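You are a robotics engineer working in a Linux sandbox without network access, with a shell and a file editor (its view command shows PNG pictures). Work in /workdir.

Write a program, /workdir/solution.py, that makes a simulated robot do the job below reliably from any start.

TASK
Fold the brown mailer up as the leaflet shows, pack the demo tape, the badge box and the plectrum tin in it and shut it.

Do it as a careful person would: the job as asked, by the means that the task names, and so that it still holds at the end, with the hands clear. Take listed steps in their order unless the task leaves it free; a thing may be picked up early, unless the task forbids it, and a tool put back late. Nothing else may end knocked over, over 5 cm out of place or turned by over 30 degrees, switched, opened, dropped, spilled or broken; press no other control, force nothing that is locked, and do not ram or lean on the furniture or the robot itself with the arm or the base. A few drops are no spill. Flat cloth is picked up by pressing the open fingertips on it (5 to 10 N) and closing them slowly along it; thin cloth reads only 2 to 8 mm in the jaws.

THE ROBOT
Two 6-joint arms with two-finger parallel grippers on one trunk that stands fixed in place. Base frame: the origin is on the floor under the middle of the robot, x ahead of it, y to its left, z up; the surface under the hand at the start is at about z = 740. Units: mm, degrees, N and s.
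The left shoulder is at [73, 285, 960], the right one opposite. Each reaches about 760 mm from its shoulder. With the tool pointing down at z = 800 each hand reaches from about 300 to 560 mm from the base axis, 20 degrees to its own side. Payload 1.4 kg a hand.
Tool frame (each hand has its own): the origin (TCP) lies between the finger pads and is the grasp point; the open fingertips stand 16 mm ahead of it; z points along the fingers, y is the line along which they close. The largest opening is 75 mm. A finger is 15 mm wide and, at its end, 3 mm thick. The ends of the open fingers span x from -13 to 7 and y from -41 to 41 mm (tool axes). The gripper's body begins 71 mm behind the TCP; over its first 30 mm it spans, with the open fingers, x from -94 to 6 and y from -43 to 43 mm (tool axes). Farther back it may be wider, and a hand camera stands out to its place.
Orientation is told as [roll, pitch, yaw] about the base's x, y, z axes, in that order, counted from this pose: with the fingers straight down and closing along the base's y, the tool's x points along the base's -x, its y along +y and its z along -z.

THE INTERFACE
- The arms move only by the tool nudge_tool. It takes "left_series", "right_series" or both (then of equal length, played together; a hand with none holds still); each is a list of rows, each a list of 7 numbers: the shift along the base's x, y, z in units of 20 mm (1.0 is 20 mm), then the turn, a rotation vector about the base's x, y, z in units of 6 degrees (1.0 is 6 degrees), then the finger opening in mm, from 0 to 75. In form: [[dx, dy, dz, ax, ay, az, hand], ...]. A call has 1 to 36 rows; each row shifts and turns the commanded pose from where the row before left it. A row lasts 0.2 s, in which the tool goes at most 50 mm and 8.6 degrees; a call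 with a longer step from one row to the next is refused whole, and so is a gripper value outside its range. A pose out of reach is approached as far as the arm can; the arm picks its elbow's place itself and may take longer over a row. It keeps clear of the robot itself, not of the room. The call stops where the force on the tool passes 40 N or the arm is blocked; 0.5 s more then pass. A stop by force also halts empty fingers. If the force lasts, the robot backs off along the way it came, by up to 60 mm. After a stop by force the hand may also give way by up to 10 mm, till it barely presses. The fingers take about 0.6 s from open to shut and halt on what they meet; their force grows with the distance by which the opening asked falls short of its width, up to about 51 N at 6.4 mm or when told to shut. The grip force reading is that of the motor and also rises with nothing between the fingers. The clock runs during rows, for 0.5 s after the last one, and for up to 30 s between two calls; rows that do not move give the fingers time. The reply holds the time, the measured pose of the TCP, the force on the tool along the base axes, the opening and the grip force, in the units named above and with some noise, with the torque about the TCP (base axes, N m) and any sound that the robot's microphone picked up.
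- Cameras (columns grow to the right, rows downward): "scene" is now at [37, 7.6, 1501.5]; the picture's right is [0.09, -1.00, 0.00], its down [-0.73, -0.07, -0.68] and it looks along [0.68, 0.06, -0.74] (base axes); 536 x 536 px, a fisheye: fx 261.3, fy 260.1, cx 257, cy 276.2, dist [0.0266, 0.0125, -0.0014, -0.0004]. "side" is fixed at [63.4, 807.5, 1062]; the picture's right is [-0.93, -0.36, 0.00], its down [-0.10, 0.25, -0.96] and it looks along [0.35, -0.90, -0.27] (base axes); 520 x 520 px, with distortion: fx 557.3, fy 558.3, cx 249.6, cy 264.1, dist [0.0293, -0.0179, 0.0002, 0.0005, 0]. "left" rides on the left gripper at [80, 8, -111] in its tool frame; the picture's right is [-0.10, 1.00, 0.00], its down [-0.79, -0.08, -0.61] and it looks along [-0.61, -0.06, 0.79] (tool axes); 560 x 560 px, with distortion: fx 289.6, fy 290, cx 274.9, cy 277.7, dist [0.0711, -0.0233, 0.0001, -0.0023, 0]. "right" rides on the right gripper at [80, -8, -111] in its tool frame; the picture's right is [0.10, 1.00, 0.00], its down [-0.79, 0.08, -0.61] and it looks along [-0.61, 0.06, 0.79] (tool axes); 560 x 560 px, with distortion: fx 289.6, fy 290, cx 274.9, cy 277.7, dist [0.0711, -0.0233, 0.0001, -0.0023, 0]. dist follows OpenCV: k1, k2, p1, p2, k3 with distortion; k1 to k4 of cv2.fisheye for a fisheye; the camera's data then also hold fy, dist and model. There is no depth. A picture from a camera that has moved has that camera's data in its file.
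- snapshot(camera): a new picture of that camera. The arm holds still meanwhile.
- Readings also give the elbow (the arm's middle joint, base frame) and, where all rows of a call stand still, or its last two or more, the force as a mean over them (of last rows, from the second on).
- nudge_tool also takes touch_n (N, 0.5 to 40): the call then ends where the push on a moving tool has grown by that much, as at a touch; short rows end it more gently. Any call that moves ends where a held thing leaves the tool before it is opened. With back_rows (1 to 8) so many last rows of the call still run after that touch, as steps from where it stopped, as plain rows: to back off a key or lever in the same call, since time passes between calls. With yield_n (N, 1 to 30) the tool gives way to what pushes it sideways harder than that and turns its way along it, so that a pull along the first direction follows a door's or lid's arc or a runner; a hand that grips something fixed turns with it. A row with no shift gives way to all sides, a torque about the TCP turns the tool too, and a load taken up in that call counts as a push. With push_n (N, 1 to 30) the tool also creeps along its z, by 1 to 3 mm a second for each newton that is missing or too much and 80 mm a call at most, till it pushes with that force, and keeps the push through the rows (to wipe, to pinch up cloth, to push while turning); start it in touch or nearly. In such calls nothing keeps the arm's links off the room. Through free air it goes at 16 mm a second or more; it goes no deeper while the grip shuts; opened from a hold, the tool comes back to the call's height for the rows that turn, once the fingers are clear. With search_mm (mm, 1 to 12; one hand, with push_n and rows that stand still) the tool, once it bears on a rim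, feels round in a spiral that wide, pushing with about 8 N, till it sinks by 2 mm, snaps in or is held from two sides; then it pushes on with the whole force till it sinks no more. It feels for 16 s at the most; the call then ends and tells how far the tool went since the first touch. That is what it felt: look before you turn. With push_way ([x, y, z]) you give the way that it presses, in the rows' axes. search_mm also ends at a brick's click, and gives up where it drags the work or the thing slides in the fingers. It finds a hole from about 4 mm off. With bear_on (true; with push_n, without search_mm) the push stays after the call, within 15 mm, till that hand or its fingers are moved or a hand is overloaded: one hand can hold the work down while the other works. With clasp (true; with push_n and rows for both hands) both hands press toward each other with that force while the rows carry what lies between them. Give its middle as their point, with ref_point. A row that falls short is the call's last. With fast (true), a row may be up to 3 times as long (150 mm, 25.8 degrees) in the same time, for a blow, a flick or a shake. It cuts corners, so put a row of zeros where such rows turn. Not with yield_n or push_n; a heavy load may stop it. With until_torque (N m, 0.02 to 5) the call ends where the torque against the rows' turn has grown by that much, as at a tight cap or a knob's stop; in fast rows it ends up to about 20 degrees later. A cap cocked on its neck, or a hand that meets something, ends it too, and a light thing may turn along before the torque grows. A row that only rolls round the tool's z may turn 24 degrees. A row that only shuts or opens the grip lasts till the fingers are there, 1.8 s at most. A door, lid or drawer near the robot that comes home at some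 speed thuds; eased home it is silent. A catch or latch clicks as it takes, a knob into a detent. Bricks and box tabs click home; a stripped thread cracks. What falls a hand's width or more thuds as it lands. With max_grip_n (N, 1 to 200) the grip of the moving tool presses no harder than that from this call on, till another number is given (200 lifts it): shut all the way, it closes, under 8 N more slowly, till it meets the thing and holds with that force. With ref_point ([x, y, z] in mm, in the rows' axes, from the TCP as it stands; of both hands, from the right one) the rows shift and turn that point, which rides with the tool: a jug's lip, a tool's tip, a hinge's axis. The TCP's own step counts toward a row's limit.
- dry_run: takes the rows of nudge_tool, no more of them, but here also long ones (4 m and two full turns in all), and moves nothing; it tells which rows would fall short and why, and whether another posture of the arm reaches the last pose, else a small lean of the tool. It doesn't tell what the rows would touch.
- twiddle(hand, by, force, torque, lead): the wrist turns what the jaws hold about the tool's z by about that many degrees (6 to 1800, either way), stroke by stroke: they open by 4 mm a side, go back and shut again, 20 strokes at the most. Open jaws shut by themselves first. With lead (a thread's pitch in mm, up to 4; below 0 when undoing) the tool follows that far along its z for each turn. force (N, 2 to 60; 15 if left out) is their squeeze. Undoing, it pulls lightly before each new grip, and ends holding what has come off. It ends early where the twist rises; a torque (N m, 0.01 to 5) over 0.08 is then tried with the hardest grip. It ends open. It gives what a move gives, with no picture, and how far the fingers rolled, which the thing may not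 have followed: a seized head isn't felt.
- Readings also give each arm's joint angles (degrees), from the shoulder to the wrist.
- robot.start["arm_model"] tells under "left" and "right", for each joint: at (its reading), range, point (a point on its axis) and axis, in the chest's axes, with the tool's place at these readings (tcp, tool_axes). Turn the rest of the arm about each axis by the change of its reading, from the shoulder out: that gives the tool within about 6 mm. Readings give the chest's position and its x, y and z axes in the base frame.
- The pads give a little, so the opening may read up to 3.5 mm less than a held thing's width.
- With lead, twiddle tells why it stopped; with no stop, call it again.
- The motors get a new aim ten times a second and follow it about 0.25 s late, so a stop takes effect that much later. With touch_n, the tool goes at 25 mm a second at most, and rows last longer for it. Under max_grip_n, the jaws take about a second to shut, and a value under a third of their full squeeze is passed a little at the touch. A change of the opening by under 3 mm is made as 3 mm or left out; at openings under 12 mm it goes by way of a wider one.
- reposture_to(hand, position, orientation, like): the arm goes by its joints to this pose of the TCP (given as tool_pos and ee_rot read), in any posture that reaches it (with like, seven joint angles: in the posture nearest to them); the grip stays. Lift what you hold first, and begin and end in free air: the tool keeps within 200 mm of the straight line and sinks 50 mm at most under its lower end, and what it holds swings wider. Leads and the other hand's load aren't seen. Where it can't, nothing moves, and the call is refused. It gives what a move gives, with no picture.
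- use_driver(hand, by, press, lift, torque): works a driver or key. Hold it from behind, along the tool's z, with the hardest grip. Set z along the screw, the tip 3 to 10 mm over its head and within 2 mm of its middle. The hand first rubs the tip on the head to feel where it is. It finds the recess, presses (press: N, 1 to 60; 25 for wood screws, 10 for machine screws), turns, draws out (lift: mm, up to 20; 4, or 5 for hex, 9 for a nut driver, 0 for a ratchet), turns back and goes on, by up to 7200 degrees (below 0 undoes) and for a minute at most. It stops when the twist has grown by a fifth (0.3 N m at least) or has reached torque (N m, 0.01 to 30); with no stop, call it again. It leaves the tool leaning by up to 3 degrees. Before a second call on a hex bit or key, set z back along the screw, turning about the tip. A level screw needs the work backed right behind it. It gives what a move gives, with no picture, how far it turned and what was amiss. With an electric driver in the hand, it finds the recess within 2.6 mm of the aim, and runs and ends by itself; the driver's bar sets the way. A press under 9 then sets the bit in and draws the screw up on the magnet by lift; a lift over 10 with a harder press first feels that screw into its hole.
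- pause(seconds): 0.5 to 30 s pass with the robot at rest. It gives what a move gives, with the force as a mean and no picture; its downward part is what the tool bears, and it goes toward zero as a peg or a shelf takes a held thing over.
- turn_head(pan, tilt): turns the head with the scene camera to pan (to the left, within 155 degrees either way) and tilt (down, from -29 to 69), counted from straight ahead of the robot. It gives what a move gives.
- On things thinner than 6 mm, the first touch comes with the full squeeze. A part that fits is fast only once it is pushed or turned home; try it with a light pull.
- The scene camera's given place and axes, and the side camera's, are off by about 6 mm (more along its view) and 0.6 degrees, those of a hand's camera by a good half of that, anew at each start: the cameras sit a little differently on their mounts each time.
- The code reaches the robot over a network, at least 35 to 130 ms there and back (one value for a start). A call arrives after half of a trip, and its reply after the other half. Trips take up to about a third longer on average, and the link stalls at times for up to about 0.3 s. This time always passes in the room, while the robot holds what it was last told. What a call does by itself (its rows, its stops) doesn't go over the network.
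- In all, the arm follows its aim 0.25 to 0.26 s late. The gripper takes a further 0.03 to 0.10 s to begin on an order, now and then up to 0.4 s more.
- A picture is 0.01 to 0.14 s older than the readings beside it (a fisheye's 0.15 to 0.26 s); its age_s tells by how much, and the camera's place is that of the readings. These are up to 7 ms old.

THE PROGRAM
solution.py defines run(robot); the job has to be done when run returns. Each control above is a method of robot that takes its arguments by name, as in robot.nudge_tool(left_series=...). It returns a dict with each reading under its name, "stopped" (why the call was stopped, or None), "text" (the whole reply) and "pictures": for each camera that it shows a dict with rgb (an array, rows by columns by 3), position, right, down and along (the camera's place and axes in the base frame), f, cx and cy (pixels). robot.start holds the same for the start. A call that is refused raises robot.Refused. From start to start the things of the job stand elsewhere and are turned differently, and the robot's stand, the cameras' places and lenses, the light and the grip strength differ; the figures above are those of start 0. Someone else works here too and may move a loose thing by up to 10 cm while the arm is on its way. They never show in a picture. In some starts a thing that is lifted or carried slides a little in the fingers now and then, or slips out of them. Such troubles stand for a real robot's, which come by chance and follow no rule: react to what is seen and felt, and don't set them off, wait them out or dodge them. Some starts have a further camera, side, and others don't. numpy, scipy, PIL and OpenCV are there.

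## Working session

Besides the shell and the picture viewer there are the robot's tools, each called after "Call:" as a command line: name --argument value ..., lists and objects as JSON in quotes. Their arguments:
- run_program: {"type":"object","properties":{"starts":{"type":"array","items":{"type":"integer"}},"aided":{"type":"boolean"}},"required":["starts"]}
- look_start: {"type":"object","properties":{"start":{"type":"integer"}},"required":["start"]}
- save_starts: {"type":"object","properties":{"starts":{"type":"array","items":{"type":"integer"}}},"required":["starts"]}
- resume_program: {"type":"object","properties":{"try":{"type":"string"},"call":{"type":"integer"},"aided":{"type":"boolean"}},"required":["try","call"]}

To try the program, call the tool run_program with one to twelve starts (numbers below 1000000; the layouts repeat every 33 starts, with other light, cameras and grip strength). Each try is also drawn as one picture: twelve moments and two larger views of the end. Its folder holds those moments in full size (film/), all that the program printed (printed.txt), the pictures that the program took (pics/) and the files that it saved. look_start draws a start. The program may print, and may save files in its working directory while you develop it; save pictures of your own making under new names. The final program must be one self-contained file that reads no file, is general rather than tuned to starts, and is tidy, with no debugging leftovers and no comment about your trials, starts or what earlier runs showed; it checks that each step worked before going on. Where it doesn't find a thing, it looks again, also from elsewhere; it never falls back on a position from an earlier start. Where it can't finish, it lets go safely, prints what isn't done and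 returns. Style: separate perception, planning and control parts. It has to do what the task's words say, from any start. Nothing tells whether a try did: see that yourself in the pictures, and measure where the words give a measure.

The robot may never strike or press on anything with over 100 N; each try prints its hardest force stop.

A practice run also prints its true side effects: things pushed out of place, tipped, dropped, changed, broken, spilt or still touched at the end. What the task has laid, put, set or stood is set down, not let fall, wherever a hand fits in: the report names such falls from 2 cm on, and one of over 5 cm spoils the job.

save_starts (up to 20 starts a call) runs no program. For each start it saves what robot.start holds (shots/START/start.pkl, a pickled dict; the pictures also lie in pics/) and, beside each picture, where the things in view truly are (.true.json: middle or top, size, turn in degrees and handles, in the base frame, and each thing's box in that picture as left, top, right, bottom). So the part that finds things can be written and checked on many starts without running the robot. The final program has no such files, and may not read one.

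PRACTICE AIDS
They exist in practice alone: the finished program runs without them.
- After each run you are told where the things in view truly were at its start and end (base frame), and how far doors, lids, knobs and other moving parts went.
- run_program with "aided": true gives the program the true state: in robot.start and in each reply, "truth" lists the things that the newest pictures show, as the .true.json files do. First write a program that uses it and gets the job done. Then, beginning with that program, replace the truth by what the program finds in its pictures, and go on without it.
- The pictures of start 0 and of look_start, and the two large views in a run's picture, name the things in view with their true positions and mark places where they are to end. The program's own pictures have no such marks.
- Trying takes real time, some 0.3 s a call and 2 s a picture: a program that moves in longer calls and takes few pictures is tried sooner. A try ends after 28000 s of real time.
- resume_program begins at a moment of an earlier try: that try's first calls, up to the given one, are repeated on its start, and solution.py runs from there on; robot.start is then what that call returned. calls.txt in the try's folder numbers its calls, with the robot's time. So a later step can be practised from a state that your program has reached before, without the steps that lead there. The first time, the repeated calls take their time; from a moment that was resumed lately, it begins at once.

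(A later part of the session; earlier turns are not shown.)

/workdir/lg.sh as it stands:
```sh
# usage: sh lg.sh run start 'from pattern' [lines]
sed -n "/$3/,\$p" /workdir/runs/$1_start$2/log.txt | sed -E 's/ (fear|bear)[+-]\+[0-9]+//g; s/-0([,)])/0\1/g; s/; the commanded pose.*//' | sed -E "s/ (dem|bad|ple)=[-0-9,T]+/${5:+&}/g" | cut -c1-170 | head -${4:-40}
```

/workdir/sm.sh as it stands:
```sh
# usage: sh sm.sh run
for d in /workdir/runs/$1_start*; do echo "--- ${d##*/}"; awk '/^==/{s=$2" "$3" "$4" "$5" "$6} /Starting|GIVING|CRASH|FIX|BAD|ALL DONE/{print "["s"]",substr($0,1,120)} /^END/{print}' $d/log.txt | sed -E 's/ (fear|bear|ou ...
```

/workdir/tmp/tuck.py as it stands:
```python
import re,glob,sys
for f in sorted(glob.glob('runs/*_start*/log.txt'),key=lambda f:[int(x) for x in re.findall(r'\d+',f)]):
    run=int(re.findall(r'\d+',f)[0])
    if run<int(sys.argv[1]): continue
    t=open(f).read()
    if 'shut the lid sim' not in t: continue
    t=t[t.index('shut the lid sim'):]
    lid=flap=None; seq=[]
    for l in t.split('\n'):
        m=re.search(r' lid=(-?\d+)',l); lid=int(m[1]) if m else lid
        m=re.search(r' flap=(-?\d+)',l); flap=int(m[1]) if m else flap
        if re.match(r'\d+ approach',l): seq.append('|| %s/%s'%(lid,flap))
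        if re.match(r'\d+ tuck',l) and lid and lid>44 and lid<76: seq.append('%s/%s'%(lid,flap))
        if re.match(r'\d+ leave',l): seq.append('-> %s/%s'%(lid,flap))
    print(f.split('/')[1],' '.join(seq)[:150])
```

Call:
run_program --starts '[69,70,71,72,73,74,75,76]' --aided true

```text
start 69: the program ran to its end; ended at 1069 s after 567 calls; force stops 2, the hardest at 40 N; side effects: none; picture: runs/108_start69/film.png
truly, at the start (base frame, mm): brown mailer middle [338.0, -43.0, 741.0], turned -92.0 degrees; demo tape middle [496.0, 245.0, 775.0], turned -115.0 degrees; brown mailer inside top [342.0, -43.0, 743.0], turned -92.0 degrees; badge box middle [417.0, -446.0, 749.0], turned 152.0 degrees; plectrum tin middle [428.0, -288.0, 748.0], turned 144.0 degrees; brown mailer right wall top middle [331.0, -210.0, 741.0], turned to 0.0 degrees (shut 90.0, open 0.0); brown mailer right inner wall middle [330.0, -249.0, 741.0], turned to 0.0 degrees (shut 90.0, open 0.0); brown mailer left front ear middle [251.0, 73.0, 741.0], turned to -0.0 degrees (shut 90.0, open 0.0); brown mailer right outer wall middle [333.0, -170.0, 741.0], turned to -0.0 degrees (shut 90.0, open 0.0); brown mailer left outer wall middle [343.0, 85.0, 741.0], turned to -0.0 degrees (shut 90.0, open 0.0); brown mailer front wall middle [245.0, -39.0, 741.0], turned to -0.0 degrees (shut 90.0, open 0.0); brown mailer left wall top middle [345.0, 125.0, 741.0], turned to 0.0 degrees (shut 90.0, open 0.0); brown mailer right front ear middle [242.0, -152.0, 741.0], turned to -0.0 degrees (shut 90.0, open 0.0); brown mailer right back ear middle [425.0, -159.0, 741.0], turned to 0.0 degrees (shut 90.0, open 0.0); brown mailer left inner wall middle [346.0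, 164.0, 741.0], turned to 0.0 degrees (shut 90.0, open 0.0); brown mailer left back ear middle [434.0, 66.0, 741.0], turned to 0.0 degrees (shut 90.0, open 0.0)
truly, at the end (base frame, mm): brown mailer middle [425.0, -12.0, 741.0], turned -90.0 degrees; demo tape middle [457.0, -11.0, 778.0], turned -90.0 degrees; brown mailer inside top [429.0, -12.0, 743.0], turned -90.0 degrees; badge box middle [412.0, -41.0, 752.0], turned -180.0 degrees; plectrum tin middle [412.0, 18.0, 751.0], turned -180.0 degrees; brown mailer right wall top middle [426.0, -99.0, 815.0], turned to 89.2 degrees (shut 90.0, open 0.0); brown mailer left wall top middle [424.0, 76.0, 815.0], turned to 87.6 degrees (shut 90.0, open 0.0)
truly, parts that move: brown mailer right wall top turns from 90 (shut) to 0 (open) degrees: 0 at the start, -0.5 to 98.9 on the way, 89.2 at the end; brown mailer right inner wall turns from 90 (shut) to 0 (open) degrees: 0 at the start, -0.1 to 105.8 on the way, 90.2 at the end; brown mailer left front ear turns from 90 (shut) to 0 (open) degrees: -0 at the start, -70.1 to 153.1 on the way, 89.5 at the end; brown mailer right outer wall turns from 90 (shut) to 0 (open) degrees: -0 at the start, -1.2 to 90.3 on the way, 89.6 at the end; brown mailer left outer wall turns from 90 (shut) to 0 (open) degrees: -0 at the start, -0.3 to 90.3 on the way, 89.6 at the end; brown mailer front wall turns from 90 (shut) to 0 (open) degrees: -0 at the start, -0 to 158.9 on the way, 89.5 at the end; brown mailer left wall top turns from 90 (shut) to 0 (open) degrees: 0 at the start, -0.5 to 99.5 on the way, 87.6 at the end; brown mailer right front ear turns from 90 (shut) to 0 (open) degrees: -0 at the start, -70.1 to 151.8 on the way, 89.5 at the end

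start 70: the program ran to its end; ended at 1104 s after 549 calls; force stops 0; side effects: none; picture: runs/108_start70/film.png
truly, at the start (base frame, mm): brown mailer middle [448.0, -73.0, 741.0], turned 111.0 degrees; demo tape middle [440.0, 376.0, 775.0], turned -56.0 degrees; brown mailer inside top [444.0, -74.0, 743.0], turned 111.0 degrees; badge box middle [223.0, -347.0, 749.0], turned 157.0 degrees; plectrum tin middle [409.0, -310.0, 748.0], turned -97.0 degrees; brown mailer left lid wing middle [314.0, -238.0, 741.0], turned to 0.0 degrees (shut 90.0, open 0.0); brown mailer right back ear middle [322.0, 0.0, 741.0], turned to 0.0 degrees (shut 90.0, open 0.0); brown mailer left back ear middle [402.0, -211.0, 741.0], turned to 0.0 degrees (shut 90.0, open 0.0); brown mailer right lid wing middle [238.0, -38.0, 741.0], turned to 0.0 degrees (shut 90.0, open 0.0); brown mailer lid middle [275.0, -138.0, 741.0], turned to -0.0 degrees (shut 90.0, open 0.0); brown mailer right wall top middle [389.0, 84.0, 741.0], turned to 0.0 degrees (shut 90.0, open 0.0); brown mailer right inner wall middle [375.0, 120.0, 741.0], turned to 0.0 degrees (shut 90.0, open 0.0); brown mailer back wall middle [361.0, -106.0, 741.0], turned to -0.0 degrees (shut 90.0, open 0.0); brown mailer right outer wall middle [403.0, 46.0, 741.0], turned to -0.0 degrees (shut 90.0, open 0.0); brown mailer tuck flap middle [193.0, -169.0, 741.0], turned to -0.0 degrees (shut 90.0, open 0.0); brown mailer left outer wall middle [493.0, -192.0, 741.0], turned to -0.0 degrees (shut 90.0, open 0.0)
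truly, at the end (base frame, mm): brown mailer middle [416.0, -2.0, 741.0], turned -91.0 degrees; demo tape middle [448.0, -3.0, 778.0], turned -91.0 degrees; brown mailer inside top [420.0, -2.0, 743.0], turned -91.0 degrees; badge box middle [401.0, -32.0, 752.0], turned 179.0 degrees; plectrum tin middle [402.0, 27.0, 751.0], turned -1.0 degrees; brown mailer left wall top middle [417.0, 85.0, 815.0], turned to 89.1 degrees (shut 90.0, open 0.0); brown mailer right wall top middle [415.0, -90.0, 815.0], turned to 88.2 degrees (shut 90.0, open 0.0)
truly, parts that move: brown mailer left lid wing turns from 90 (shut) to 0 (open) degrees: 0 at the start, -1.6 to 163 on the way, 90.9 at the end; brown mailer right back ear turns from 90 (shut) to 0 (open) degrees: 0 at the start, -26.2 to 152.1 on the way, 89.5 at the end; brown mailer left back ear turns from 90 (shut) to 0 (open) degrees: 0 at the start, -10.1 to 151.2 on the way, 89.5 at the end; brown mailer right lid wing turns from 90 (shut) to 0 (open) degrees: 0 at the start, -1.5 to 168.3 on the way, 97 at the end; brown mailer lid turns from 90 (shut) to 0 (open) degrees: -0 at the start, -91.4 to 89.5 on the way, 89.1 at the end; brown mailer right wall top turns from 90 (shut) to 0 (open) degrees: 0 at the start, -0.6 to 98.9 on the way, 88.2 at the end; brown mailer right inner wall turns from 90 (shut) to 0 (open) degrees: 0 at the start, -0.2 to 109.7 on the way, 91.2 at the end; brown mailer back wall turns from 90 (shut) to 0 (open) degrees: -0 at the start, -0.3 to 147.6 on the way, 90.8 at the end

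start 71: the program ran to its end; ended at 1033 s after 540 calls; force stops 1, the hardest at 40 N; side effects: none; picture: runs/108_start71/film.png
truly, at the start (base frame, mm): brown mailer middle [392.0, -114.0, 741.0], turned -111.0 degrees; demo tape middle [472.0, 291.0, 775.0], turned -86.0 degrees; brown mailer inside top [396.0, -116.0, 743.0], turned -111.0 degrees; badge box middle [475.0, -306.0, 749.0], turned 123.0 degrees; plectrum tin middle [487.0, -443.0, 748.0], turned -3.0 degrees; brown mailer left front ear middle [346.0, 24.0, 741.0], turned to -0.0 degrees (shut 90.0, open 0.0); brown mailer front wall middle [305.0, -82.0, 741.0], turned to -0.0 degrees (shut 90.0, open 0.0); brown mailer right front ear middle [267.0, -187.0, 741.0], turned to 0.0 degrees (shut 90.0, open 0.0); brown mailer left outer wall middle [437.0, 5.0, 741.0], turned to -0.0 degrees (shut 90.0, open 0.0); brown mailer right outer wall middle [347.0, -234.0, 741.0], turned to 0.0 degrees (shut 90.0, open 0.0); brown mailer right wall top middle [333.0, -271.0, 742.0], turned to 0.0 degrees (shut 90.0, open 0.0); brown mailer left wall top middle [451.0, 42.0, 741.0], turned to 0.0 degrees (shut 90.0, open 0.0); brown mailer right inner wall middle [319.0, -308.0, 742.0], turned to 0.0 degrees (shut 90.0, open 0.0); brown mailer left inner wall middle [465.0, 79.0, 741.0], turned to 0.0 degrees (shut 90.0, open 0.0); brown mailer right back ear middle [438.0, -252.0, 741.0], turned to 0.0 degrees (shut 90.0, open 0.0); brown mailer left back ear middle [518.0, -41.0, 741.0], turned to 0.0 degrees (shut 90.0, open 0.0)
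truly, at the end (base frame, mm): brown mailer middle [426.0, 10.0, 741.0], turned -90.0 degrees; demo tape middle [456.0, 14.0, 778.0], turned -90.0 degrees; brown mailer inside top [430.0, 10.0, 743.0], turned -90.0 degrees; badge box middle [412.0, -20.0, 752.0], turned 180.0 degrees; plectrum tin middle [412.0, 39.0, 751.0], turned 0.0 degrees; brown mailer left wall top middle [425.0, 98.0, 814.0], turned to 92.9 degrees (shut 90.0, open 0.0); brown mailer right wall top middle [426.0, -78.0, 815.0], turned to 88.6 degrees (shut 90.0, open 0.0)
truly, parts that move: brown mailer left front ear turns from 90 (shut) to 0 (open) degrees: -0 at the start, -70.6 to 152.6 on the way, 89.5 at the end; brown mailer front wall turns from 90 (shut) to 0 (open) degrees: -0 at the start, -0 to 159 on the way, 89.6 at the end; brown mailer right front ear turns from 90 (shut) to 0 (open) degrees: 0 at the start, -70.6 to 151.6 on the way, 89.5 at the end; brown mailer left outer wall turns from 90 (shut) to 0 (open) degrees: -0 at the start, -0 to 90.3 on the way, 89.6 at the end; brown mailer right outer wall turns from 90 (shut) to 0 (open) degrees: 0 at the start, -1.8 to 90.3 on the way, 89.6 at the end; brown mailer right wall top turns from 90 (shut) to 0 (open) degrees: 0 at the start, -0.4 to 99.3 on the way, 88.6 at the end; brown mailer left wall top turns from 90 (shut) to 0 (open) degrees: 0 at the start, -0.5 to 99.2 on the way, 92.9 at the end; brown mailer right inner wall turns from 90 (shut) to 0 (open) degrees: 0 at the start, -0.4 to 111.7 on the way, 90.9 at the end

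start 72: the program ran to its end; ended at 1053 s after 544 calls; force stops 0; side effects: none; picture: runs/108_start72/film.png
truly, at the start (base frame, mm): brown mailer middle [420.0, 97.0, 741.0], turned -114.0 degrees; demo tape middle [488.0, 415.0, 775.0], turned -112.0 degrees; brown mailer inside top [423.0, 96.0, 743.0], turned -114.0 degrees; badge box middle [318.0, -329.0, 749.0], turned -168.0 degrees; plectrum tin middle [438.0, -154.0, 748.0], turned 126.0 degrees; brown mailer front wall middle [335.0, 135.0, 741.0], turned to -0.0 degrees (shut 90.0, open 0.0); brown mailer left front ear middle [382.0, 238.0, 741.0], turned to -0.0 degrees (shut 90.0, open 0.0); brown mailer right front ear middle [290.0, 32.0, 741.0], turned to -0.0 degrees (shut 90.0, open 0.0); brown mailer right inner wall middle [335.0, -91.0, 741.0], turned to 0.0 degrees (shut 90.0, open 0.0); brown mailer right wall top middle [351.0, -55.0, 741.0], turned to 0.0 degrees (shut 90.0, open 0.0); brown mailer left outer wall middle [472.0, 213.0, 741.0], turned to -0.0 degrees (shut 90.0, open 0.0); brown mailer right outer wall middle [367.0, -19.0, 741.0], turned to -0.0 degrees (shut 90.0, open 0.0); brown mailer left wall top middle [488.0, 250.0, 741.0], turned to 0.0 degrees (shut 90.0, open 0.0); brown mailer right back ear middle [457.0, -43.0, 741.0], turned to 0.0 degrees (shut 90.0, open 0.0); brown mailer back wall middle [504.0, 59.0, 741.0], turned to -0.0 degrees (shut 90.0, open 0.0); brown mailer left inner wall middle [505.0, 285.0, 741.0], turned to 0.0 degrees (shut 90.0, open 0.0)
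truly, at the end (base frame, mm): brown mailer middle [428.0, -1.0, 741.0], turned -90.0 degrees; demo tape middle [459.0, -1.0, 778.0], turned -90.0 degrees; brown mailer inside top [432.0, -1.0, 743.0], turned -90.0 degrees; badge box middle [414.0, -31.0, 752.0], turned 180.0 degrees; plectrum tin middle [414.0, 28.0, 751.0], turned -180.0 degrees; brown mailer right wall top middle [428.0, -89.0, 815.0], turned to 88.5 degrees (shut 90.0, open 0.0); brown mailer left wall top middle [428.0, 87.0, 814.0], turned to 93.5 degrees (shut 90.0, open 0.0)
truly, parts that move: brown mailer front wall turns from 90 (shut) to 0 (open) degrees: -0 at the start, -0 to 159.7 on the way, 89.5 at the end; brown mailer left front ear turns from 90 (shut) to 0 (open) degrees: -0 at the start, -72.7 to 152.1 on the way, 89.5 at the end; brown mailer right front ear turns from 90 (shut) to 0 (open) degrees: -0 at the start, -72.7 to 153.2 on the way, 89.5 at the end; brown mailer right inner wall turns from 90 (shut) to 0 (open) degrees: 0 at the start, -0.1 to 109.6 on the way, 90.9 at the end; brown mailer right wall top turns from 90 (shut) to 0 (open) degrees: 0 at the start, -0.5 to 99.6 on the way, 88.5 at the end; brown mailer left outer wall turns from 90 (shut) to 0 (open) degrees: -0 at the start, -0.5 to 90.3 on the way, 89.6 at the end; brown mailer right outer wall turns from 90 (shut) to 0 (open) degrees: -0 at the start, -0 to 90.3 on the way, 89.6 at the end; brown mailer left wall top turns from 90 (shut) to 0 (open) degrees: 0 at the start, -0.5 to 99.2 on the way, 93.5 at the end

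start 73: the program ran to its end; ended at 1049 s after 559 calls; force stops 0; side effects: none; picture: runs/108_start73/film.png
truly, at the start (base frame, mm): brown mailer middle [419.0, 142.0, 741.0], turned -132.0 degrees; demo tape middle [341.0, 376.0, 775.0], turned -97.0 degrees; brown mailer inside top [422.0, 139.0, 743.0], turned -132.0 degrees; badge box middle [549.0, -192.0, 749.0], turned 79.0 degrees; plectrum tin middle [415.0, -286.0, 748.0], turned 51.0 degrees; brown mailer front wall middle [350.0, 204.0, 741.0], turned to 0.0 degrees (shut 90.0, open 0.0); brown mailer right front ear middle [275.0, 119.0, 741.0], turned to -0.0 degrees (shut 90.0, open 0.0); brown mailer right inner wall middle [281.0, -12.0, 741.0], turned to 0.0 degrees (shut 90.0, open 0.0); brown mailer left front ear middle [426.0, 287.0, 741.0], turned to -0.0 degrees (shut 90.0, open 0.0); brown mailer right wall top middle [307.0, 17.0, 741.0], turned to 0.0 degrees (shut 90.0, open 0.0); brown mailer right outer wall middle [334.0, 47.0, 741.0], turned to -0.0 degrees (shut 90.0, open 0.0); brown mailer left outer wall middle [504.0, 237.0, 741.0], turned to -0.0 degrees (shut 90.0, open 0.0); brown mailer back wall middle [488.0, 80.0, 741.0], turned to -0.0 degrees (shut 90.0, open 0.0); brown mailer right back ear middle [412.0, -3.0, 741.0], turned to 0.0 degrees (shut 90.0, open 0.0); brown mailer left wall top middle [531.0, 266.0, 741.0], turned to 0.0 degrees (shut 90.0, open 0.0); brown mailer left back ear middle [562.0, 164.0, 741.0], turned to 0.0 degrees (shut 90.0, open 0.0)
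truly, at the end (base frame, mm): brown mailer middle [424.0, -4.0, 741.0], turned -90.0 degrees; demo tape middle [453.0, 0.0, 778.0], turned -90.0 degrees; brown mailer inside top [428.0, -4.0, 743.0], turned -90.0 degrees; badge box middle [410.0, -35.0, 752.0], turned 0.0 degrees; plectrum tin middle [413.0, 25.0, 751.0], turned 0.0 degrees; brown mailer right wall top middle [424.0, -92.0, 815.0], turned to 88.3 degrees (shut 90.0, open 0.0); brown mailer left wall top middle [424.0, 83.0, 814.0], turned to 93.4 degrees (shut 90.0, open 0.0)
truly, parts that move: brown mailer front wall turns from 90 (shut) to 0 (open) degrees: 0 at the start, 0 to 159.8 on the way, 89.3 at the end; brown mailer right front ear turns from 90 (shut) to 0 (open) degrees: -0 at the start, -73.1 to 152.4 on the way, 89.5 at the end; brown mailer right inner wall turns from 90 (shut) to 0 (open) degrees: 0 at the start, -0.1 to 110.3 on the way, 91.1 at the end; brown mailer left front ear turns from 90 (shut) to 0 (open) degrees: -0 at the start, -73.1 to 152.5 on the way, 89.5 at the end; brown mailer right wall top turns from 90 (shut) to 0 (open) degrees: 0 at the start, -0.5 to 99.6 on the way, 88.3 at the end; brown mailer right outer wall turns from 90 (shut) to 0 (open) degrees: -0 at the start, -0.6 to 90.3 on the way, 89.6 at the end; brown mailer left outer wall turns from 90 (shut) to 0 (open) degrees: -0 at the start, -0.9 to 90.3 on the way, 89.6 at the end; brown mailer back wall turns from 90 (shut) to 0 (open) degrees: -0 at the start, -0 to 148.6 on the way, 91 at the end

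start 74: the program ran to its end; ended at 1126 s after 581 calls; force stops 0; side effects: none; picture: runs/108_start74/film.png
truly, at the start (base frame, mm): brown mailer middle [359.0, 59.0, 741.0], turned -91.0 degrees; demo tape middle [398.0, 386.0, 775.0], turned -100.0 degrees; brown mailer inside top [363.0, 59.0, 743.0], turned -91.0 degrees; badge box middle [272.0, -245.0, 749.0], turned 69.0 degrees; plectrum tin middle [244.0, -351.0, 748.0], turned 52.0 degrees; brown mailer right inner wall middle [356.0, -147.0, 741.0], turned to 0.0 degrees (shut 90.0, open 0.0); brown mailer right wall top middle [356.0, -108.0, 741.0], turned to 0.0 degrees (shut 90.0, open 0.0); brown mailer right outer wall middle [357.0, -68.0, 741.0], turned to -0.0 degrees (shut 90.0, open 0.0); brown mailer right front ear middle [265.0, -52.0, 742.0], turned to -0.0 degrees (shut 90.0, open 0.0); brown mailer front wall middle [266.0, 61.0, 742.0], turned to 0.0 degrees (shut 90.0, open 0.0); brown mailer left front ear middle [269.0, 173.0, 742.0], turned to -0.0 degrees (shut 90.0, open 0.0); brown mailer right back ear middle [449.0, -55.0, 741.0], turned to 0.0 degrees (shut 90.0, open 0.0); brown mailer left outer wall middle [360.0, 187.0, 741.0], turned to -0.0 degrees (shut 90.0, open 0.0); brown mailer left wall top middle [361.0, 227.0, 741.0], turned to 0.0 degrees (shut 90.0, open 0.0); brown mailer left inner wall middle [361.0, 266.0, 741.0], turned to 0.0 degrees (shut 90.0, open 0.0); brown mailer back wall middle [452.0, 58.0, 741.0], turned to 0.0 degrees (shut 90.0, open 0.0)
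truly, at the end (base frame, mm): brown mailer middle [430.0, 0.0, 741.0], turned -90.0 degrees; demo tape middle [456.0, 1.0, 778.0], turned -90.0 degrees; brown mailer inside top [434.0, 0.0, 743.0], turned -90.0 degrees; badge box middle [411.0, -32.0, 752.0], turned 0.0 degrees; plectrum tin middle [410.0, 27.0, 751.0], turned 0.0 degrees; brown mailer right wall top middle [430.0, -87.0, 815.0], turned to 87.6 degrees (shut 90.0, open 0.0); brown mailer left wall top middle [430.0, 88.0, 814.0], turned to 93.6 degrees (shut 90.0, open 0.0)
truly, parts that move: brown mailer right inner wall turns from 90 (shut) to 0 (open) degrees: 0 at the start, -0.3 to 106.8 on the way, 91.9 at the end; brown mailer right wall top turns from 90 (shut) to 0 (open) degrees: 0 at the start, -0.5 to 99.4 on the way, 87.6 at the end; brown mailer right outer wall turns from 90 (shut) to 0 (open) degrees: -0 at the start, -0.8 to 90.3 on the way, 89.6 at the end; brown mailer right front ear turns from 90 (shut) to 0 (open) degrees: -0 at the start, -71.8 to 152.5 on the way, 89.5 at the end; brown mailer front wall turns from 90 (shut) to 0 (open) degrees: 0 at the start, 0 to 159.4 on the way, 89.3 at the end; brown mailer left front ear turns from 90 (shut) to 0 (open) degrees: -0 at the start, -71.8 to 152.3 on the way, 89.5 at the end; brown mailer right back ear turns from 90 (shut) to 0 (open) degrees: 0 at the start, -23.4 to 151.9 on the way, 89.5 at the end; brown mailer left outer wall turns from 90 (shut) to 0 (open) degrees: -0 at the start, -1.4 to 90.3 on the way, 89.6 at the end

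start 75: the program ran to its end; ended at 650 s after 333 calls; force stops 0; side effects: none; picture: runs/108_start75/film.png
truly, at the start (base frame, mm): brown mailer middle [491.0, 159.0, 741.0], turned 178.0 degrees; demo tape middle [420.0, 445.0, 775.0], turned -78.0 degrees; brown mailer inside top [491.0, 155.0, 743.0], turned 178.0 degrees; badge box middle [504.0, -325.0, 749.0], turned 2.0 degrees; plectrum tin middle [303.0, -123.0, 748.0], turned -79.0 degrees; brown mailer right wall top middle [324.0, 165.0, 741.0], turned to 0.0 degrees (shut 90.0, open 0.0); brown mailer right front ear middle [381.0, 254.0, 741.0], turned to -0.0 degrees (shut 90.0, open 0.0); brown mailer right inner wall middle [284.0, 166.0, 741.0], turned to 0.0 degrees (shut 90.0, open 0.0); brown mailer right outer wall middle [363.0, 163.0, 741.0], turned to -0.0 degrees (shut 90.0, open 0.0); brown mailer right back ear middle [375.0, 71.0, 741.0], turned to 0.0 degrees (shut 90.0, open 0.0); brown mailer front wall middle [494.0, 252.0, 741.0], turned to 0.0 degrees (shut 90.0, open 0.0); brown mailer back wall middle [488.0, 66.0, 741.0], turned to -0.0 degrees (shut 90.0, open 0.0); brown mailer right lid wing middle [378.0, -21.0, 741.0], turned to 0.0 degrees (shut 90.0, open 0.0); brown mailer left front ear middle [607.0, 247.0, 741.0], turned to -0.0 degrees (shut 90.0, open 0.0); brown mailer lid middle [485.0, -25.0, 741.0], turned to -0.0 degrees (shut 90.0, open 0.0); brown mailer left outer wall middle [618.0, 155.0, 741.0], turned to -0.0 degrees (shut 90.0, open 0.0)
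truly, at the end (base frame, mm): brown mailer middle [383.0, 7.0, 741.0], turned -91.0 degrees; demo tape middle [423.0, 548.0, 775.0], turned -45.0 degrees; brown mailer inside top [387.0, 7.0, 743.0], turned -91.0 degrees; badge box middle [497.0, -466.0, 749.0], turned 0.0 degrees; plectrum tin middle [350.0, -464.0, 748.0], turned 179.0 degrees; brown mailer right inner wall middle [380.0, -119.0, 837.0], turned to 5.0 degrees (shut 90.0, open 0.0); brown mailer right wall top middle [380.0, -131.0, 800.0], turned to 55.2 degrees (shut 90.0, open 0.0); brown mailer left lid wing middle [483.0, 112.0, 852.0], turned to -1.2 degrees (shut 90.0, open 0.0); brown mailer right lid wing middle [478.0, -102.0, 852.0], turned to -1.1 degrees (shut 90.0, open 0.0); brown mailer left wall top middle [385.0, 95.0, 815.0], turned to 86.9 degrees (shut 90.0, open 0.0)
truly, parts that move: brown mailer right wall top turns from 90 (shut) to 0 (open) degrees: 0 at the start, -0.4 to 98.9 on the way, 55.2 at the end; brown mailer right front ear turns from 90 (shut) to 0 (open) degrees: -0 at the start, -74 to 152.2 on the way, 87.1 at the end; brown mailer right inner wall turns from 90 (shut) to 0 (open) degrees: 0 at the start, 0 to 17 on the way, 5 at the end; brown mailer right outer wall turns from 90 (shut) to 0 (open) degrees: -0 at the start, -0.6 to 90.3 on the way, 48.4 at the end; brown mailer right back ear turns from 90 (shut) to 0 (open) degrees: 0 at the start, -25.2 to 152.6 on the way, 87 at the end; brown mailer front wall turns from 90 (shut) to 0 (open) degrees: 0 at the start, 0 to 160.1 on the way, 88.7 at the end; brown mailer back wall turns from 90 (shut) to 0 (open) degrees: -0 at the start, -0 to 147.2 on the way, 88.4 at the end; brown mailer right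 lid wing turns from 90 (shut) to 0 (open) degrees: 0 at the start, -1.5 to 2.2 on the way, -1.1 at the end

start 76: the program ran to its end; ended at 751 s after 393 calls; force stops 1, the hardest at 40 N; side effects: none; picture: runs/108_start76/film.png
truly, at the start (base frame, mm): brown mailer middle [260.0, 15.0, 741.0], turned -89.0 degrees; demo tape middle [422.0, 324.0, 775.0], turned -79.0 degrees; brown mailer inside top [264.0, 15.0, 743.0], turned -89.0 degrees; badge box middle [454.0, -234.0, 749.0], turned -63.0 degrees; plectrum tin middle [213.0, -385.0, 748.0], turned 77.0 degrees; brown mailer left back ear middle [351.0, 128.0, 741.0], turned to 0.0 degrees (shut 90.0, open 0.0); brown mailer back wall middle [353.0, 15.0, 741.0], turned to -0.0 degrees (shut 90.0, open 0.0); brown mailer left outer wall middle [259.0, 142.0, 741.0], turned to -0.0 degrees (shut 90.0, open 0.0); brown mailer right inner wall middle [262.0, -192.0, 741.0], turned to 0.0 degrees (shut 90.0, open 0.0); brown mailer left wall top middle [259.0, 182.0, 741.0], turned to 0.0 degrees (shut 90.0, open 0.0); brown mailer left lid wing middle [443.0, 123.0, 741.0], turned to 0.0 degrees (shut 90.0, open 0.0); brown mailer lid middle [445.0, 16.0, 741.0], turned to -0.0 degrees (shut 90.0, open 0.0); brown mailer right wall top middle [262.0, -153.0, 741.0], turned to 0.0 degrees (shut 90.0, open 0.0); brown mailer right back ear middle [353.0, -97.0, 741.0], turned to 0.0 degrees (shut 90.0, open 0.0); brown mailer right lid wing middle [445.0, -90.0, 741.0], turned to 0.0 degrees (shut 90.0, open 0.0); brown mailer left inner wall middle [258.0, 221.0, 741.0], turned to 0.0 degrees (shut 90.0, open 0.0)
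truly, at the end (base frame, mm): brown mailer middle [379.0, 7.0, 741.0], turned -92.0 degrees; demo tape middle [421.0, 551.0, 775.0], turned -45.0 degrees; brown mailer inside top [383.0, 7.0, 743.0], turned -92.0 degrees; badge box middle [459.0, -468.0, 749.0], turned 0.0 degrees; plectrum tin middle [347.0, -467.0, 748.0], turned 0.0 degrees; brown mailer right inner wall middle [375.0, -117.0, 836.0], turned to 10.9 degrees (shut 90.0, open 0.0); brown mailer right wall top middle [374.0, -131.0, 799.0], turned to 52.8 degrees (shut 90.0, open 0.0); brown mailer left lid wing middle [480.0, 111.0, 851.0], turned to -1.1 degrees (shut 90.0, open 0.0); brown mailer right lid wing middle [474.0, -102.0, 851.0], turned to -1.1 degrees (shut 90.0, open 0.0); brown mailer left wall top middle [381.0, 95.0, 815.0], turned to 88.0 degrees (shut 90.0, open 0.0)
truly, parts that move: brown mailer left back ear turns from 90 (shut) to 0 (open) degrees: 0 at the start, -27.5 to 151.1 on the way, 89.5 at the end; brown mailer back wall turns from 90 (shut) to 0 (open) degrees: -0 at the start, -0 to 148 on the way, 88.8 at the end; brown mailer left outer wall turns from 90 (shut) to 0 (open) degrees: -0 at the start, -3.1 to 90.3 on the way, 89.6 at the end; brown mailer right inner wall turns from 90 (shut) to 0 (open) degrees: 0 at the start, -0.3 to 28.5 on the way, 10.9 at the end; brown mailer left wall top turns from 90 (shut) to 0 (open) degrees: 0 at the start, -0.4 to 99.1 on the way, 88 at the end; brown mailer left lid wing turns from 90 (shut) to 0 (open) degrees: 0 at the start, -2.6 to 2 on the way, -1.1 at the end; brown mailer lid turns from 90 (shut) to 0 (open) degrees: -0 at the start, -93.5 to 7.9 on the way, -46.1 at the end; brown mailer right wall top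 turns from 90 (shut) to 0 (open) degrees: 0 at the start, -0.4 to 98.5 on the way, 52.8 at the end
```

```bash
cd /workdir; sh sm.sh 108; python3 tmp/tuck.py 108
```

```text
--- 108_start69
[296 turn the left ears] Starting over: CHAOS in leave 0.5.
[430 pack the demo tape] Starting over: CHAOS in exit 0.3.
[501 fold the tuck flap] Starting over: CHAOS in hold 0.6.
[529 shut the lid sim] Starting over: CHAOS in unhold 0.7.
[529 shut the lid sim] 565 SURVEY 787/787=1.00 0.4s d (2,1,1) lid-1 flap+18 inner+-42 inner--50 BAD 
[529 shut the lid sim] ALL DONE
END front=90 back=91 lid=90 flap=90 top+=89 inner+=90 wing+=99 top-=88 inner-=92 wing-=99 @=425,-12,-90 dem=457,-11,778,-90 bad=412,-41,752,-180 ple=412,18,751,-180 sim 1069 real 1782
--- 108_start70
[158 fold the back wall] Starting over: CHAOS in scoop 0.8.
[158 fold the back wall] 177 GLANCE 193/221=0.87 0.1s d (-6,3,0) BAD 
[255 roll the left wall] Starting over: CHAOS in set_down 0.4.
[306 roll the right wall] Starting over: CHAOS in attempt 0.6.
[449 fold the tuck flap] Starting over: CHAOS in fold 0.0.
[485 shut the lid sim] Starting over: CHAOS in tuck 0.1.
[485 shut the lid sim] 504 SURVEY 902/920=0.98 0.4s d (-0,-0,1) lid-15 flap+0 top++7 inner+-55 inner--50 BAD 
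[485 shut the lid sim] 547 SURVEY 782/786=0.99 0.4s d (0,-1,1) lid-1 flap+17 top++8 inner+-55 inner--48 BAD 
[485 shut the lid sim] ALL DONE
END front=89 back=91 lid=89 flap=91 top+=88 inner+=91 wing+=97 top-=89 inner-=90 wing-=91 @=416,-2,-91 dem=448,-3,778,-91 bad=401,-32,752,179 ple=402,27,751,-1 sim 1103 real 1889
--- 108_start71
[288 roll the left wall] Starting over: CHAOS in gather 0.6.
[424 fold the left wing] Starting over: CHAOS in take 0.6.
[502 shut the lid sim] Starting over: CHAOS in unhold 0.7.
[502 shut the lid sim] 538 SURVEY 785/786=1.00 0.4s d (2,1,0) lid-1 flap+18 inner+-43 inner--44 BAD 
[502 shut the lid sim] ALL DONE
END front=90 back=91 lid=90 flap=90 top+=89 inner+=91 wing+=99 top-=93 inner-=86 wing-=99 @=426,10,-90 dem=456,14,778,-90 bad=412,-20,752,180 ple=412,39,751,0 sim 1033 real 1720
--- 108_start72
[328 roll the right wall] Starting over: CHAOS in push_home 0.5.
[507 shut the lid sim] Starting over: CHAOS in tuck 0.1.
[507 shut the lid sim] ALL DONE
END front=90 back=90 lid=90 flap=90 top+=88 inner+=91 wing+=99 top-=94 inner-=86 wing-=99 @=428,-1,-90 dem=459,-1,778,-90 bad=414,-31,752,180 ple=414,28,751,-180 sim 1053 real 1811
--- 108_start73
[165 fold the front wall] Starting over: CHAOS in leave 0.9.
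[320 roll the right wall] Starting over: CHAOS in push_home 0.7.
[500 shut the lid sim] Starting over: CHAOS in tuck 0.4.
[500 shut the lid sim] ALL DONE
END front=89 back=91 lid=89 flap=91 top+=88 inner+=91 wing+=98 top-=93 inner-=86 wing-=100 @=424,-4,-90 dem=453,0,778,-90 bad=410,-35,752,0 ple=413,25,751,0 sim 1048 real 1781
--- 108_start74
[254 roll the left wall] Starting over: CHAOS in gather 1.0.
[301 roll the right wall] Starting over: CHAOS in push_home 0.7.
[389 pack the demo tape] Starting over: CHAOS in carry 0.8.
[432 fold the left wing] Starting over: CHAOS in fold 0.8.
[518 shut the lid sim] Starting over: CHAOS in tuck 0.2.
[518 shut the lid sim] 536 SURVEY 907/941=0.96 0.4s d (2,-0,0) lid-14 flap+1 inner+-44 inner--44 BAD 
[518 shut the lid sim] 579 SURVEY 816/819=1.00 0.4s d (2,-1,0) lid-4 flap+17 inner+-44 inner--44 BAD 
[518 shut the lid sim] ALL DONE
END front=89 back=90 lid=89 flap=91 top+=88 inner+=92 wing+=95 top-=94 inner-=86 wing-=99 @=430,0,-90 dem=456,1,778,-90 bad=411,-32,752,0 ple=410,27,751,0 sim 1126 real 2032
--- 108_start75
[258 roll the right wall] Starting over: CHAOS in fold 0.3.
[258 roll the right wall] Starting over: the inner wall does not go into the box.
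[258 roll the right wall] Starting over: the inner wall does not go into the box.
[258 roll the right wall] Starting over: the inner wall does not go into the box.
[258 roll the right wall] GIVING UP roll the right wall it did not work in 4 attempts
END front=89 back=88 lid=-44 fear+=87 bear+=87 outer+=48 top+=55 inner+=5 wing+=-1 top-=87 inner-=92 wing-=-1 @=383,7,-91 dem=423,548,775,-45 bad=497,-466,749,0 ple=350,-464,748,179 sim 650 real 1125
--- 108_start76
[269 roll the left wall] Starting over: CHAOS in ease 0.1.
[318 roll the right wall] Starting over: CHAOS in fold 0.7.
[318 roll the right wall] Starting over: the inner wall does not go into the box.
[318 roll the right wall] Starting over: the inner wall does not go into the box.
[318 roll the right wall] Starting over: the inner wall does not go into the box.
[318 roll the right wall] GIVING UP roll the right wall it did not work in 4 attempts
END front=89 back=89 lid=-46 fear+=87 bear+=86 outer+=48 top+=53 inner+=11 wing+=-1 top-=88 inner-=91 wing-=-1 @=379,7,-92 dem=421,551,775,-45 bad=459,-468,749,0 ple=347,-467,748,0 sim 751 real 1329
108_start69 || -11/65 45/98 50/112 61/112 72/110 74/103 || 84/95 -> 90/90
108_start70 || -13/65 48/114 55/113 || 13/66 || -4/62 46/114 53/114 63/114 70/106 -> 89/91
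108_start71 || -10/64 47/112 58/112 67/111 70/104 || 81/97 -> 90/90
108_start72 || -13/64 46/108 56/108 67/107 69/104 || 69/104 -> 90/90
108_start73 || -14/64 || 7/63 || -4/61 47/113 56/114 65/113 69/108 -> 89/91
108_start74 || -7/66 45/94 50/107 || 11/63 || -1/66 49/110 59/110 70/107 74/103 -> 89/91
```

```bash
cd /workdir; sh lg.sh 108 75 'roll the right' 42; sh lg.sh 108 76 'roll the right' 30 | tail -22
```

```text
== 258 roll the right wall sim 496 real 820
259 pinch l(-88,29,48) F(-1,0,0) e(-2,-2,-1) r(0,0,0) w39.6  
260 pinch l(-88,28,49) F(-1,1,0) e(-2,-2,-1) r(0,0,0) w8.8 inner-=90 @=381,3,-91 
261 approach l(-93,29,48) F(1,2,1) e(-2,-2,-1) r(-1,0,0) w8.8 r(278,-9,80) F(0,0,1) e(-1,-3,0) r(-1,0,0) w0.0 @=381,5,-90 T8 
262 scoop r(220,-6,15) F(1,0,-1) e(-1,0,1) r(0,0,0) w0.0  
263 set_down l(-87,27,47) F(-1,-1,11) e(-3,-3,-3) r(-1,0,0) w8.8 outer+=10 top+=6 inner+=5 @=381,4,-90 
265 GLANCE 228/287=0.79 0.1s d (-1,0,0) outer+-10 inner--54  
266 fold r(85,16,124) F(1,0,1) e(0,-4,0) r(0,0,0) w55.6 bear+=90 outer+=90 top+=9 inner+=8 top-=91 
267 fold r(50,19,91) F(1,-1,3) e(5,-2,-6) r(-1,-1,-1) w55.6 fear+=90 top+=63 inner+=13 
268 fold r(47,15,58) F(2,-1,3) e(3,-5,-5) r(-1,0,0) w48.8 top+=99 inner+=17 
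Starting over: CHAOS in fold 0.3.
269 back_out r(75,-24,101) F(-1,1,-1) e(0,2,1) r(0,0,0) w73.6 fear+=87 outer+=60 top+=60 inner+=4 
270 back_out l(-89,1,100) F(0,1,0) e(-2,-1,-1) r(0,0,0) w33.8 bear+=87 top+=61 top-=90 
271 pose_both outer+=48 top+=52 @=380,6,-91 
274 SURVEY 776/924=0.84 0.5s d (1,-2,0) back-0 outer++1 top+-50 inner++51 inner--54  
275 pinch l(-88,28,48) F(0,-2,1) e(-3,-2,-1) r(0,0,0) w39.8  
276 pinch l(-87,29,49) F(0,1,0) e(-2,-1,0) r(0,0,0) w8.8 top-=89 inner-=91 
277 approach l(-94,29,48) F(1,1,1) e(-2,-1,-1) r(0,0,0) w8.8 r(279,-7,78) F(-1,1,1) e(0,-2,-2) r(0,0,0) w0.0 @=380,7,-91 T8 
278 scoop r(221,-6,14) F(0,2,-1) e(1,-1,0) r(0,0,0) w0.0  
279 set_down l(-87,28,47) F(-1,-1,12) e(-3,-3,-2) r(-1,0,0) w8.8 @=379,7,-91 
281 GLANCE 265/312=0.85 0.1s d (-1,1,-1) top+-50 inner++51 inner--55  
282 fold r(65,14,112) F(2,-1,3) e(-1,-5,-2) r(-1,0,1) w56.3 outer+=69 top+=74 inner+=6 
283 fold r(49,13,91) F(2,-3,4) e(3,-6,-6) r(-1,-1,1) w56.5 fear+=88 bear+=88 outer+=72 top+=91 inner+=8 
284 fold r(37,53,79) F(0,0,11) e(-19,35,45) r(9,5,-2) w34.6 top+=90 inner+=16 @=380,7,-91 
Starting over: the inner wall does not go into the box.
285 back_out r(78,-20,82) F(-1,1,1) e(5,5,5) r(2,-1,-1) w59.6 fear+=87 bear+=87 outer+=59 top+=85 inner+=9 top-=90 
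286 back_out l(-86,6,103) F(1,2,0) e(-2,2,0) r(0,0,0) w33.8 top-=88 
287 pose_both outer+=48 top+=54 inner+=5 @=380,11,-93 
290 SURVEY 783/911=0.86 0.5s d (0,-2,0) back+0 outer+-0 top++4 inner+-5 inner--55  
291 pinch l(-88,27,48) F(-1,-1,0) e(-2,-2,-2) r(0,0,0) w39.8  
292 pinch l(-88,29,48) F(1,-1,0) e(-1,-1,-1) r(0,0,0) w8.8 inner-=92 @=379,10,-93 
293 approach l(-94,28,48) F(-1,0,1) e(-1,-1,-2) r(0,0,0) w8.8 r(279,-4,79) F(0,-1,0) e(1,-1,-1) r(0,0,0) w0.0 top+=53 @=379,12,-93 T9 
294 scoop r(220,-3,14) F(0,1,0) e(1,0,0) r(0,0,0) w0.0  
295 set_down l(-87,27,47) F(-1,-1,10) e(-2,-3,-3) r(-1,0,0) w8.8 @=379,12,-93 
297 GLANCE 301/337=0.89 0.1s d (-2,0,0) inner--56  
298 fold r(66,16,112) F(1,-1,3) e(0,-5,-2) r(-1,0,1) w56.3 outer+=68 top+=74 inner+=7 
299 fold r(50,15,92) F(3,-2,3) e(4,-6,-4) r(-1,-1,1) w56.5 fear+=88 bear+=88 outer+=72 top+=87 inner+=8 
300 fold r(35,52,79) F(1,0,12) e(-22,34,45) r(9,5,-2) w35.5 top+=90 inner+=16 @=380,11,-92 
Starting over: the inner wall does not go into the box.
301 back_out r(78,-19,81) F(0,1,1) e(4,6,4) r(2,-1,-1) w60.5 fear+=87 bear+=87 outer+=57 top+=88 inner+=9 
302 back_out l(-87,4,103) F(1,2,0) e(-2,0,0) r(0,0,0) w33.8 top+=87 @=380,12,-92 
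303 pose_both outer+=48 top+=55 inner+=5 @=380,16,-94 
327 fold r(48,17,95) F(2,0,2) e(2,-3,-1) r(0,0,0) w55.6 fear+=90 top+=53 inner+=14 
328 fold r(51,20,50) F(2,-2,4) e(1,0,2) r(0,0,0) w42.0 fear+=89 bear+=89 outer+=89 top+=98 inner+=28 
Starting over: CHAOS in fold 0.7.
329 back_out r(72,-23,96) F(-1,1,0) e(0,0,3) r(1,0,0) w67.0 fear+=88 outer+=58 top+=59 inner+=11 
330 back_out l(-88,-3,100) F(0,1,0) e(-3,-2,0) r(0,0,0) w33.8 bear+=86 top-=89 @=381,8,-92 
331 pose_both outer+=48 top+=52 @=380,8,-92 
334 SURVEY 758/901=0.84 0.4s d (1,-2,-1) back+0 fear+-10 outer++2 top+-51 inner++51 inner--48  
335 pinch l(-87,27,48) F(-1,-1,0) e(-2,-3,-1) r(0,0,0) w39.8  
336 pinch l(-86,27,49) F(0,0,0) e(0,-2,0) r(0,0,0) w8.8 top-=90 inner-=91 @=380,8,-93 
337 approach l(-92,26,48) F(1,1,2) e(0,-3,-1) r(0,0,0) w8.8 r(276,-2,80) F(1,0,1) e(-3,0,0) r(0,0,0) w0.0 @=380,10,-93 T9 
338 scoop r(221,-4,14) F(2,1,-1) e(0,-2,0) r(0,0,0) w0.0  
339 set_down l(-86,25,47) F(-1,-1,12) e(-1,-5,-3) r(-1,0,0) w8.8 @=379,9,-93 T1 
341 GLANCE 231/290=0.80 0.1s d (0,0,0) fear+-10 top+-51 inner++51 inner--49  
342 fold r(60,14,108) F(1,-1,2) e(-2,-5,-2) r(-1,0,0) w56.0 fear+=87 bear+=87 outer+=65 top+=79 inner+=13 @=380,9,-92 T1 
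343 fold r(48,15,90) F(1,-1,0) e(1,-5,-7) r(-1,0,1) w56.0 outer+=66 top+=84 inner+=16 
344 fold r(46,52,75) F(1,1,12) e(-12,33,41) r(9,3,-2) w34.4 outer+=63 top+=90 inner+=19 
Starting over: the inner wall does not go into the box.
345 back_out r(77,-18,83) F(0,2,0) e(3,5,6) r(2,0,-1) w59.6 bear+=86 outer+=55 top+=75 inner+=15 
346 back_out l(-85,4,104) F(1,2,0) e(-2,-1,1) r(0,0,0) w33.8 outer+=54 top+=74 inner+=14 top-=89 @=379,11,-92 
347 pose_both outer+=48 top+=52 inner+=11 @=378,13,-93 
350 SURVEY 749/872=0.86 0.4s d (1,-1,0) back+0 fear+-9 outer++3 top+-40 inner++40 inner--49  
351 pinch l(-87,26,49) F(-1,-1,1) e(-1,-3,0) r(0,0,0) w39.8  
```

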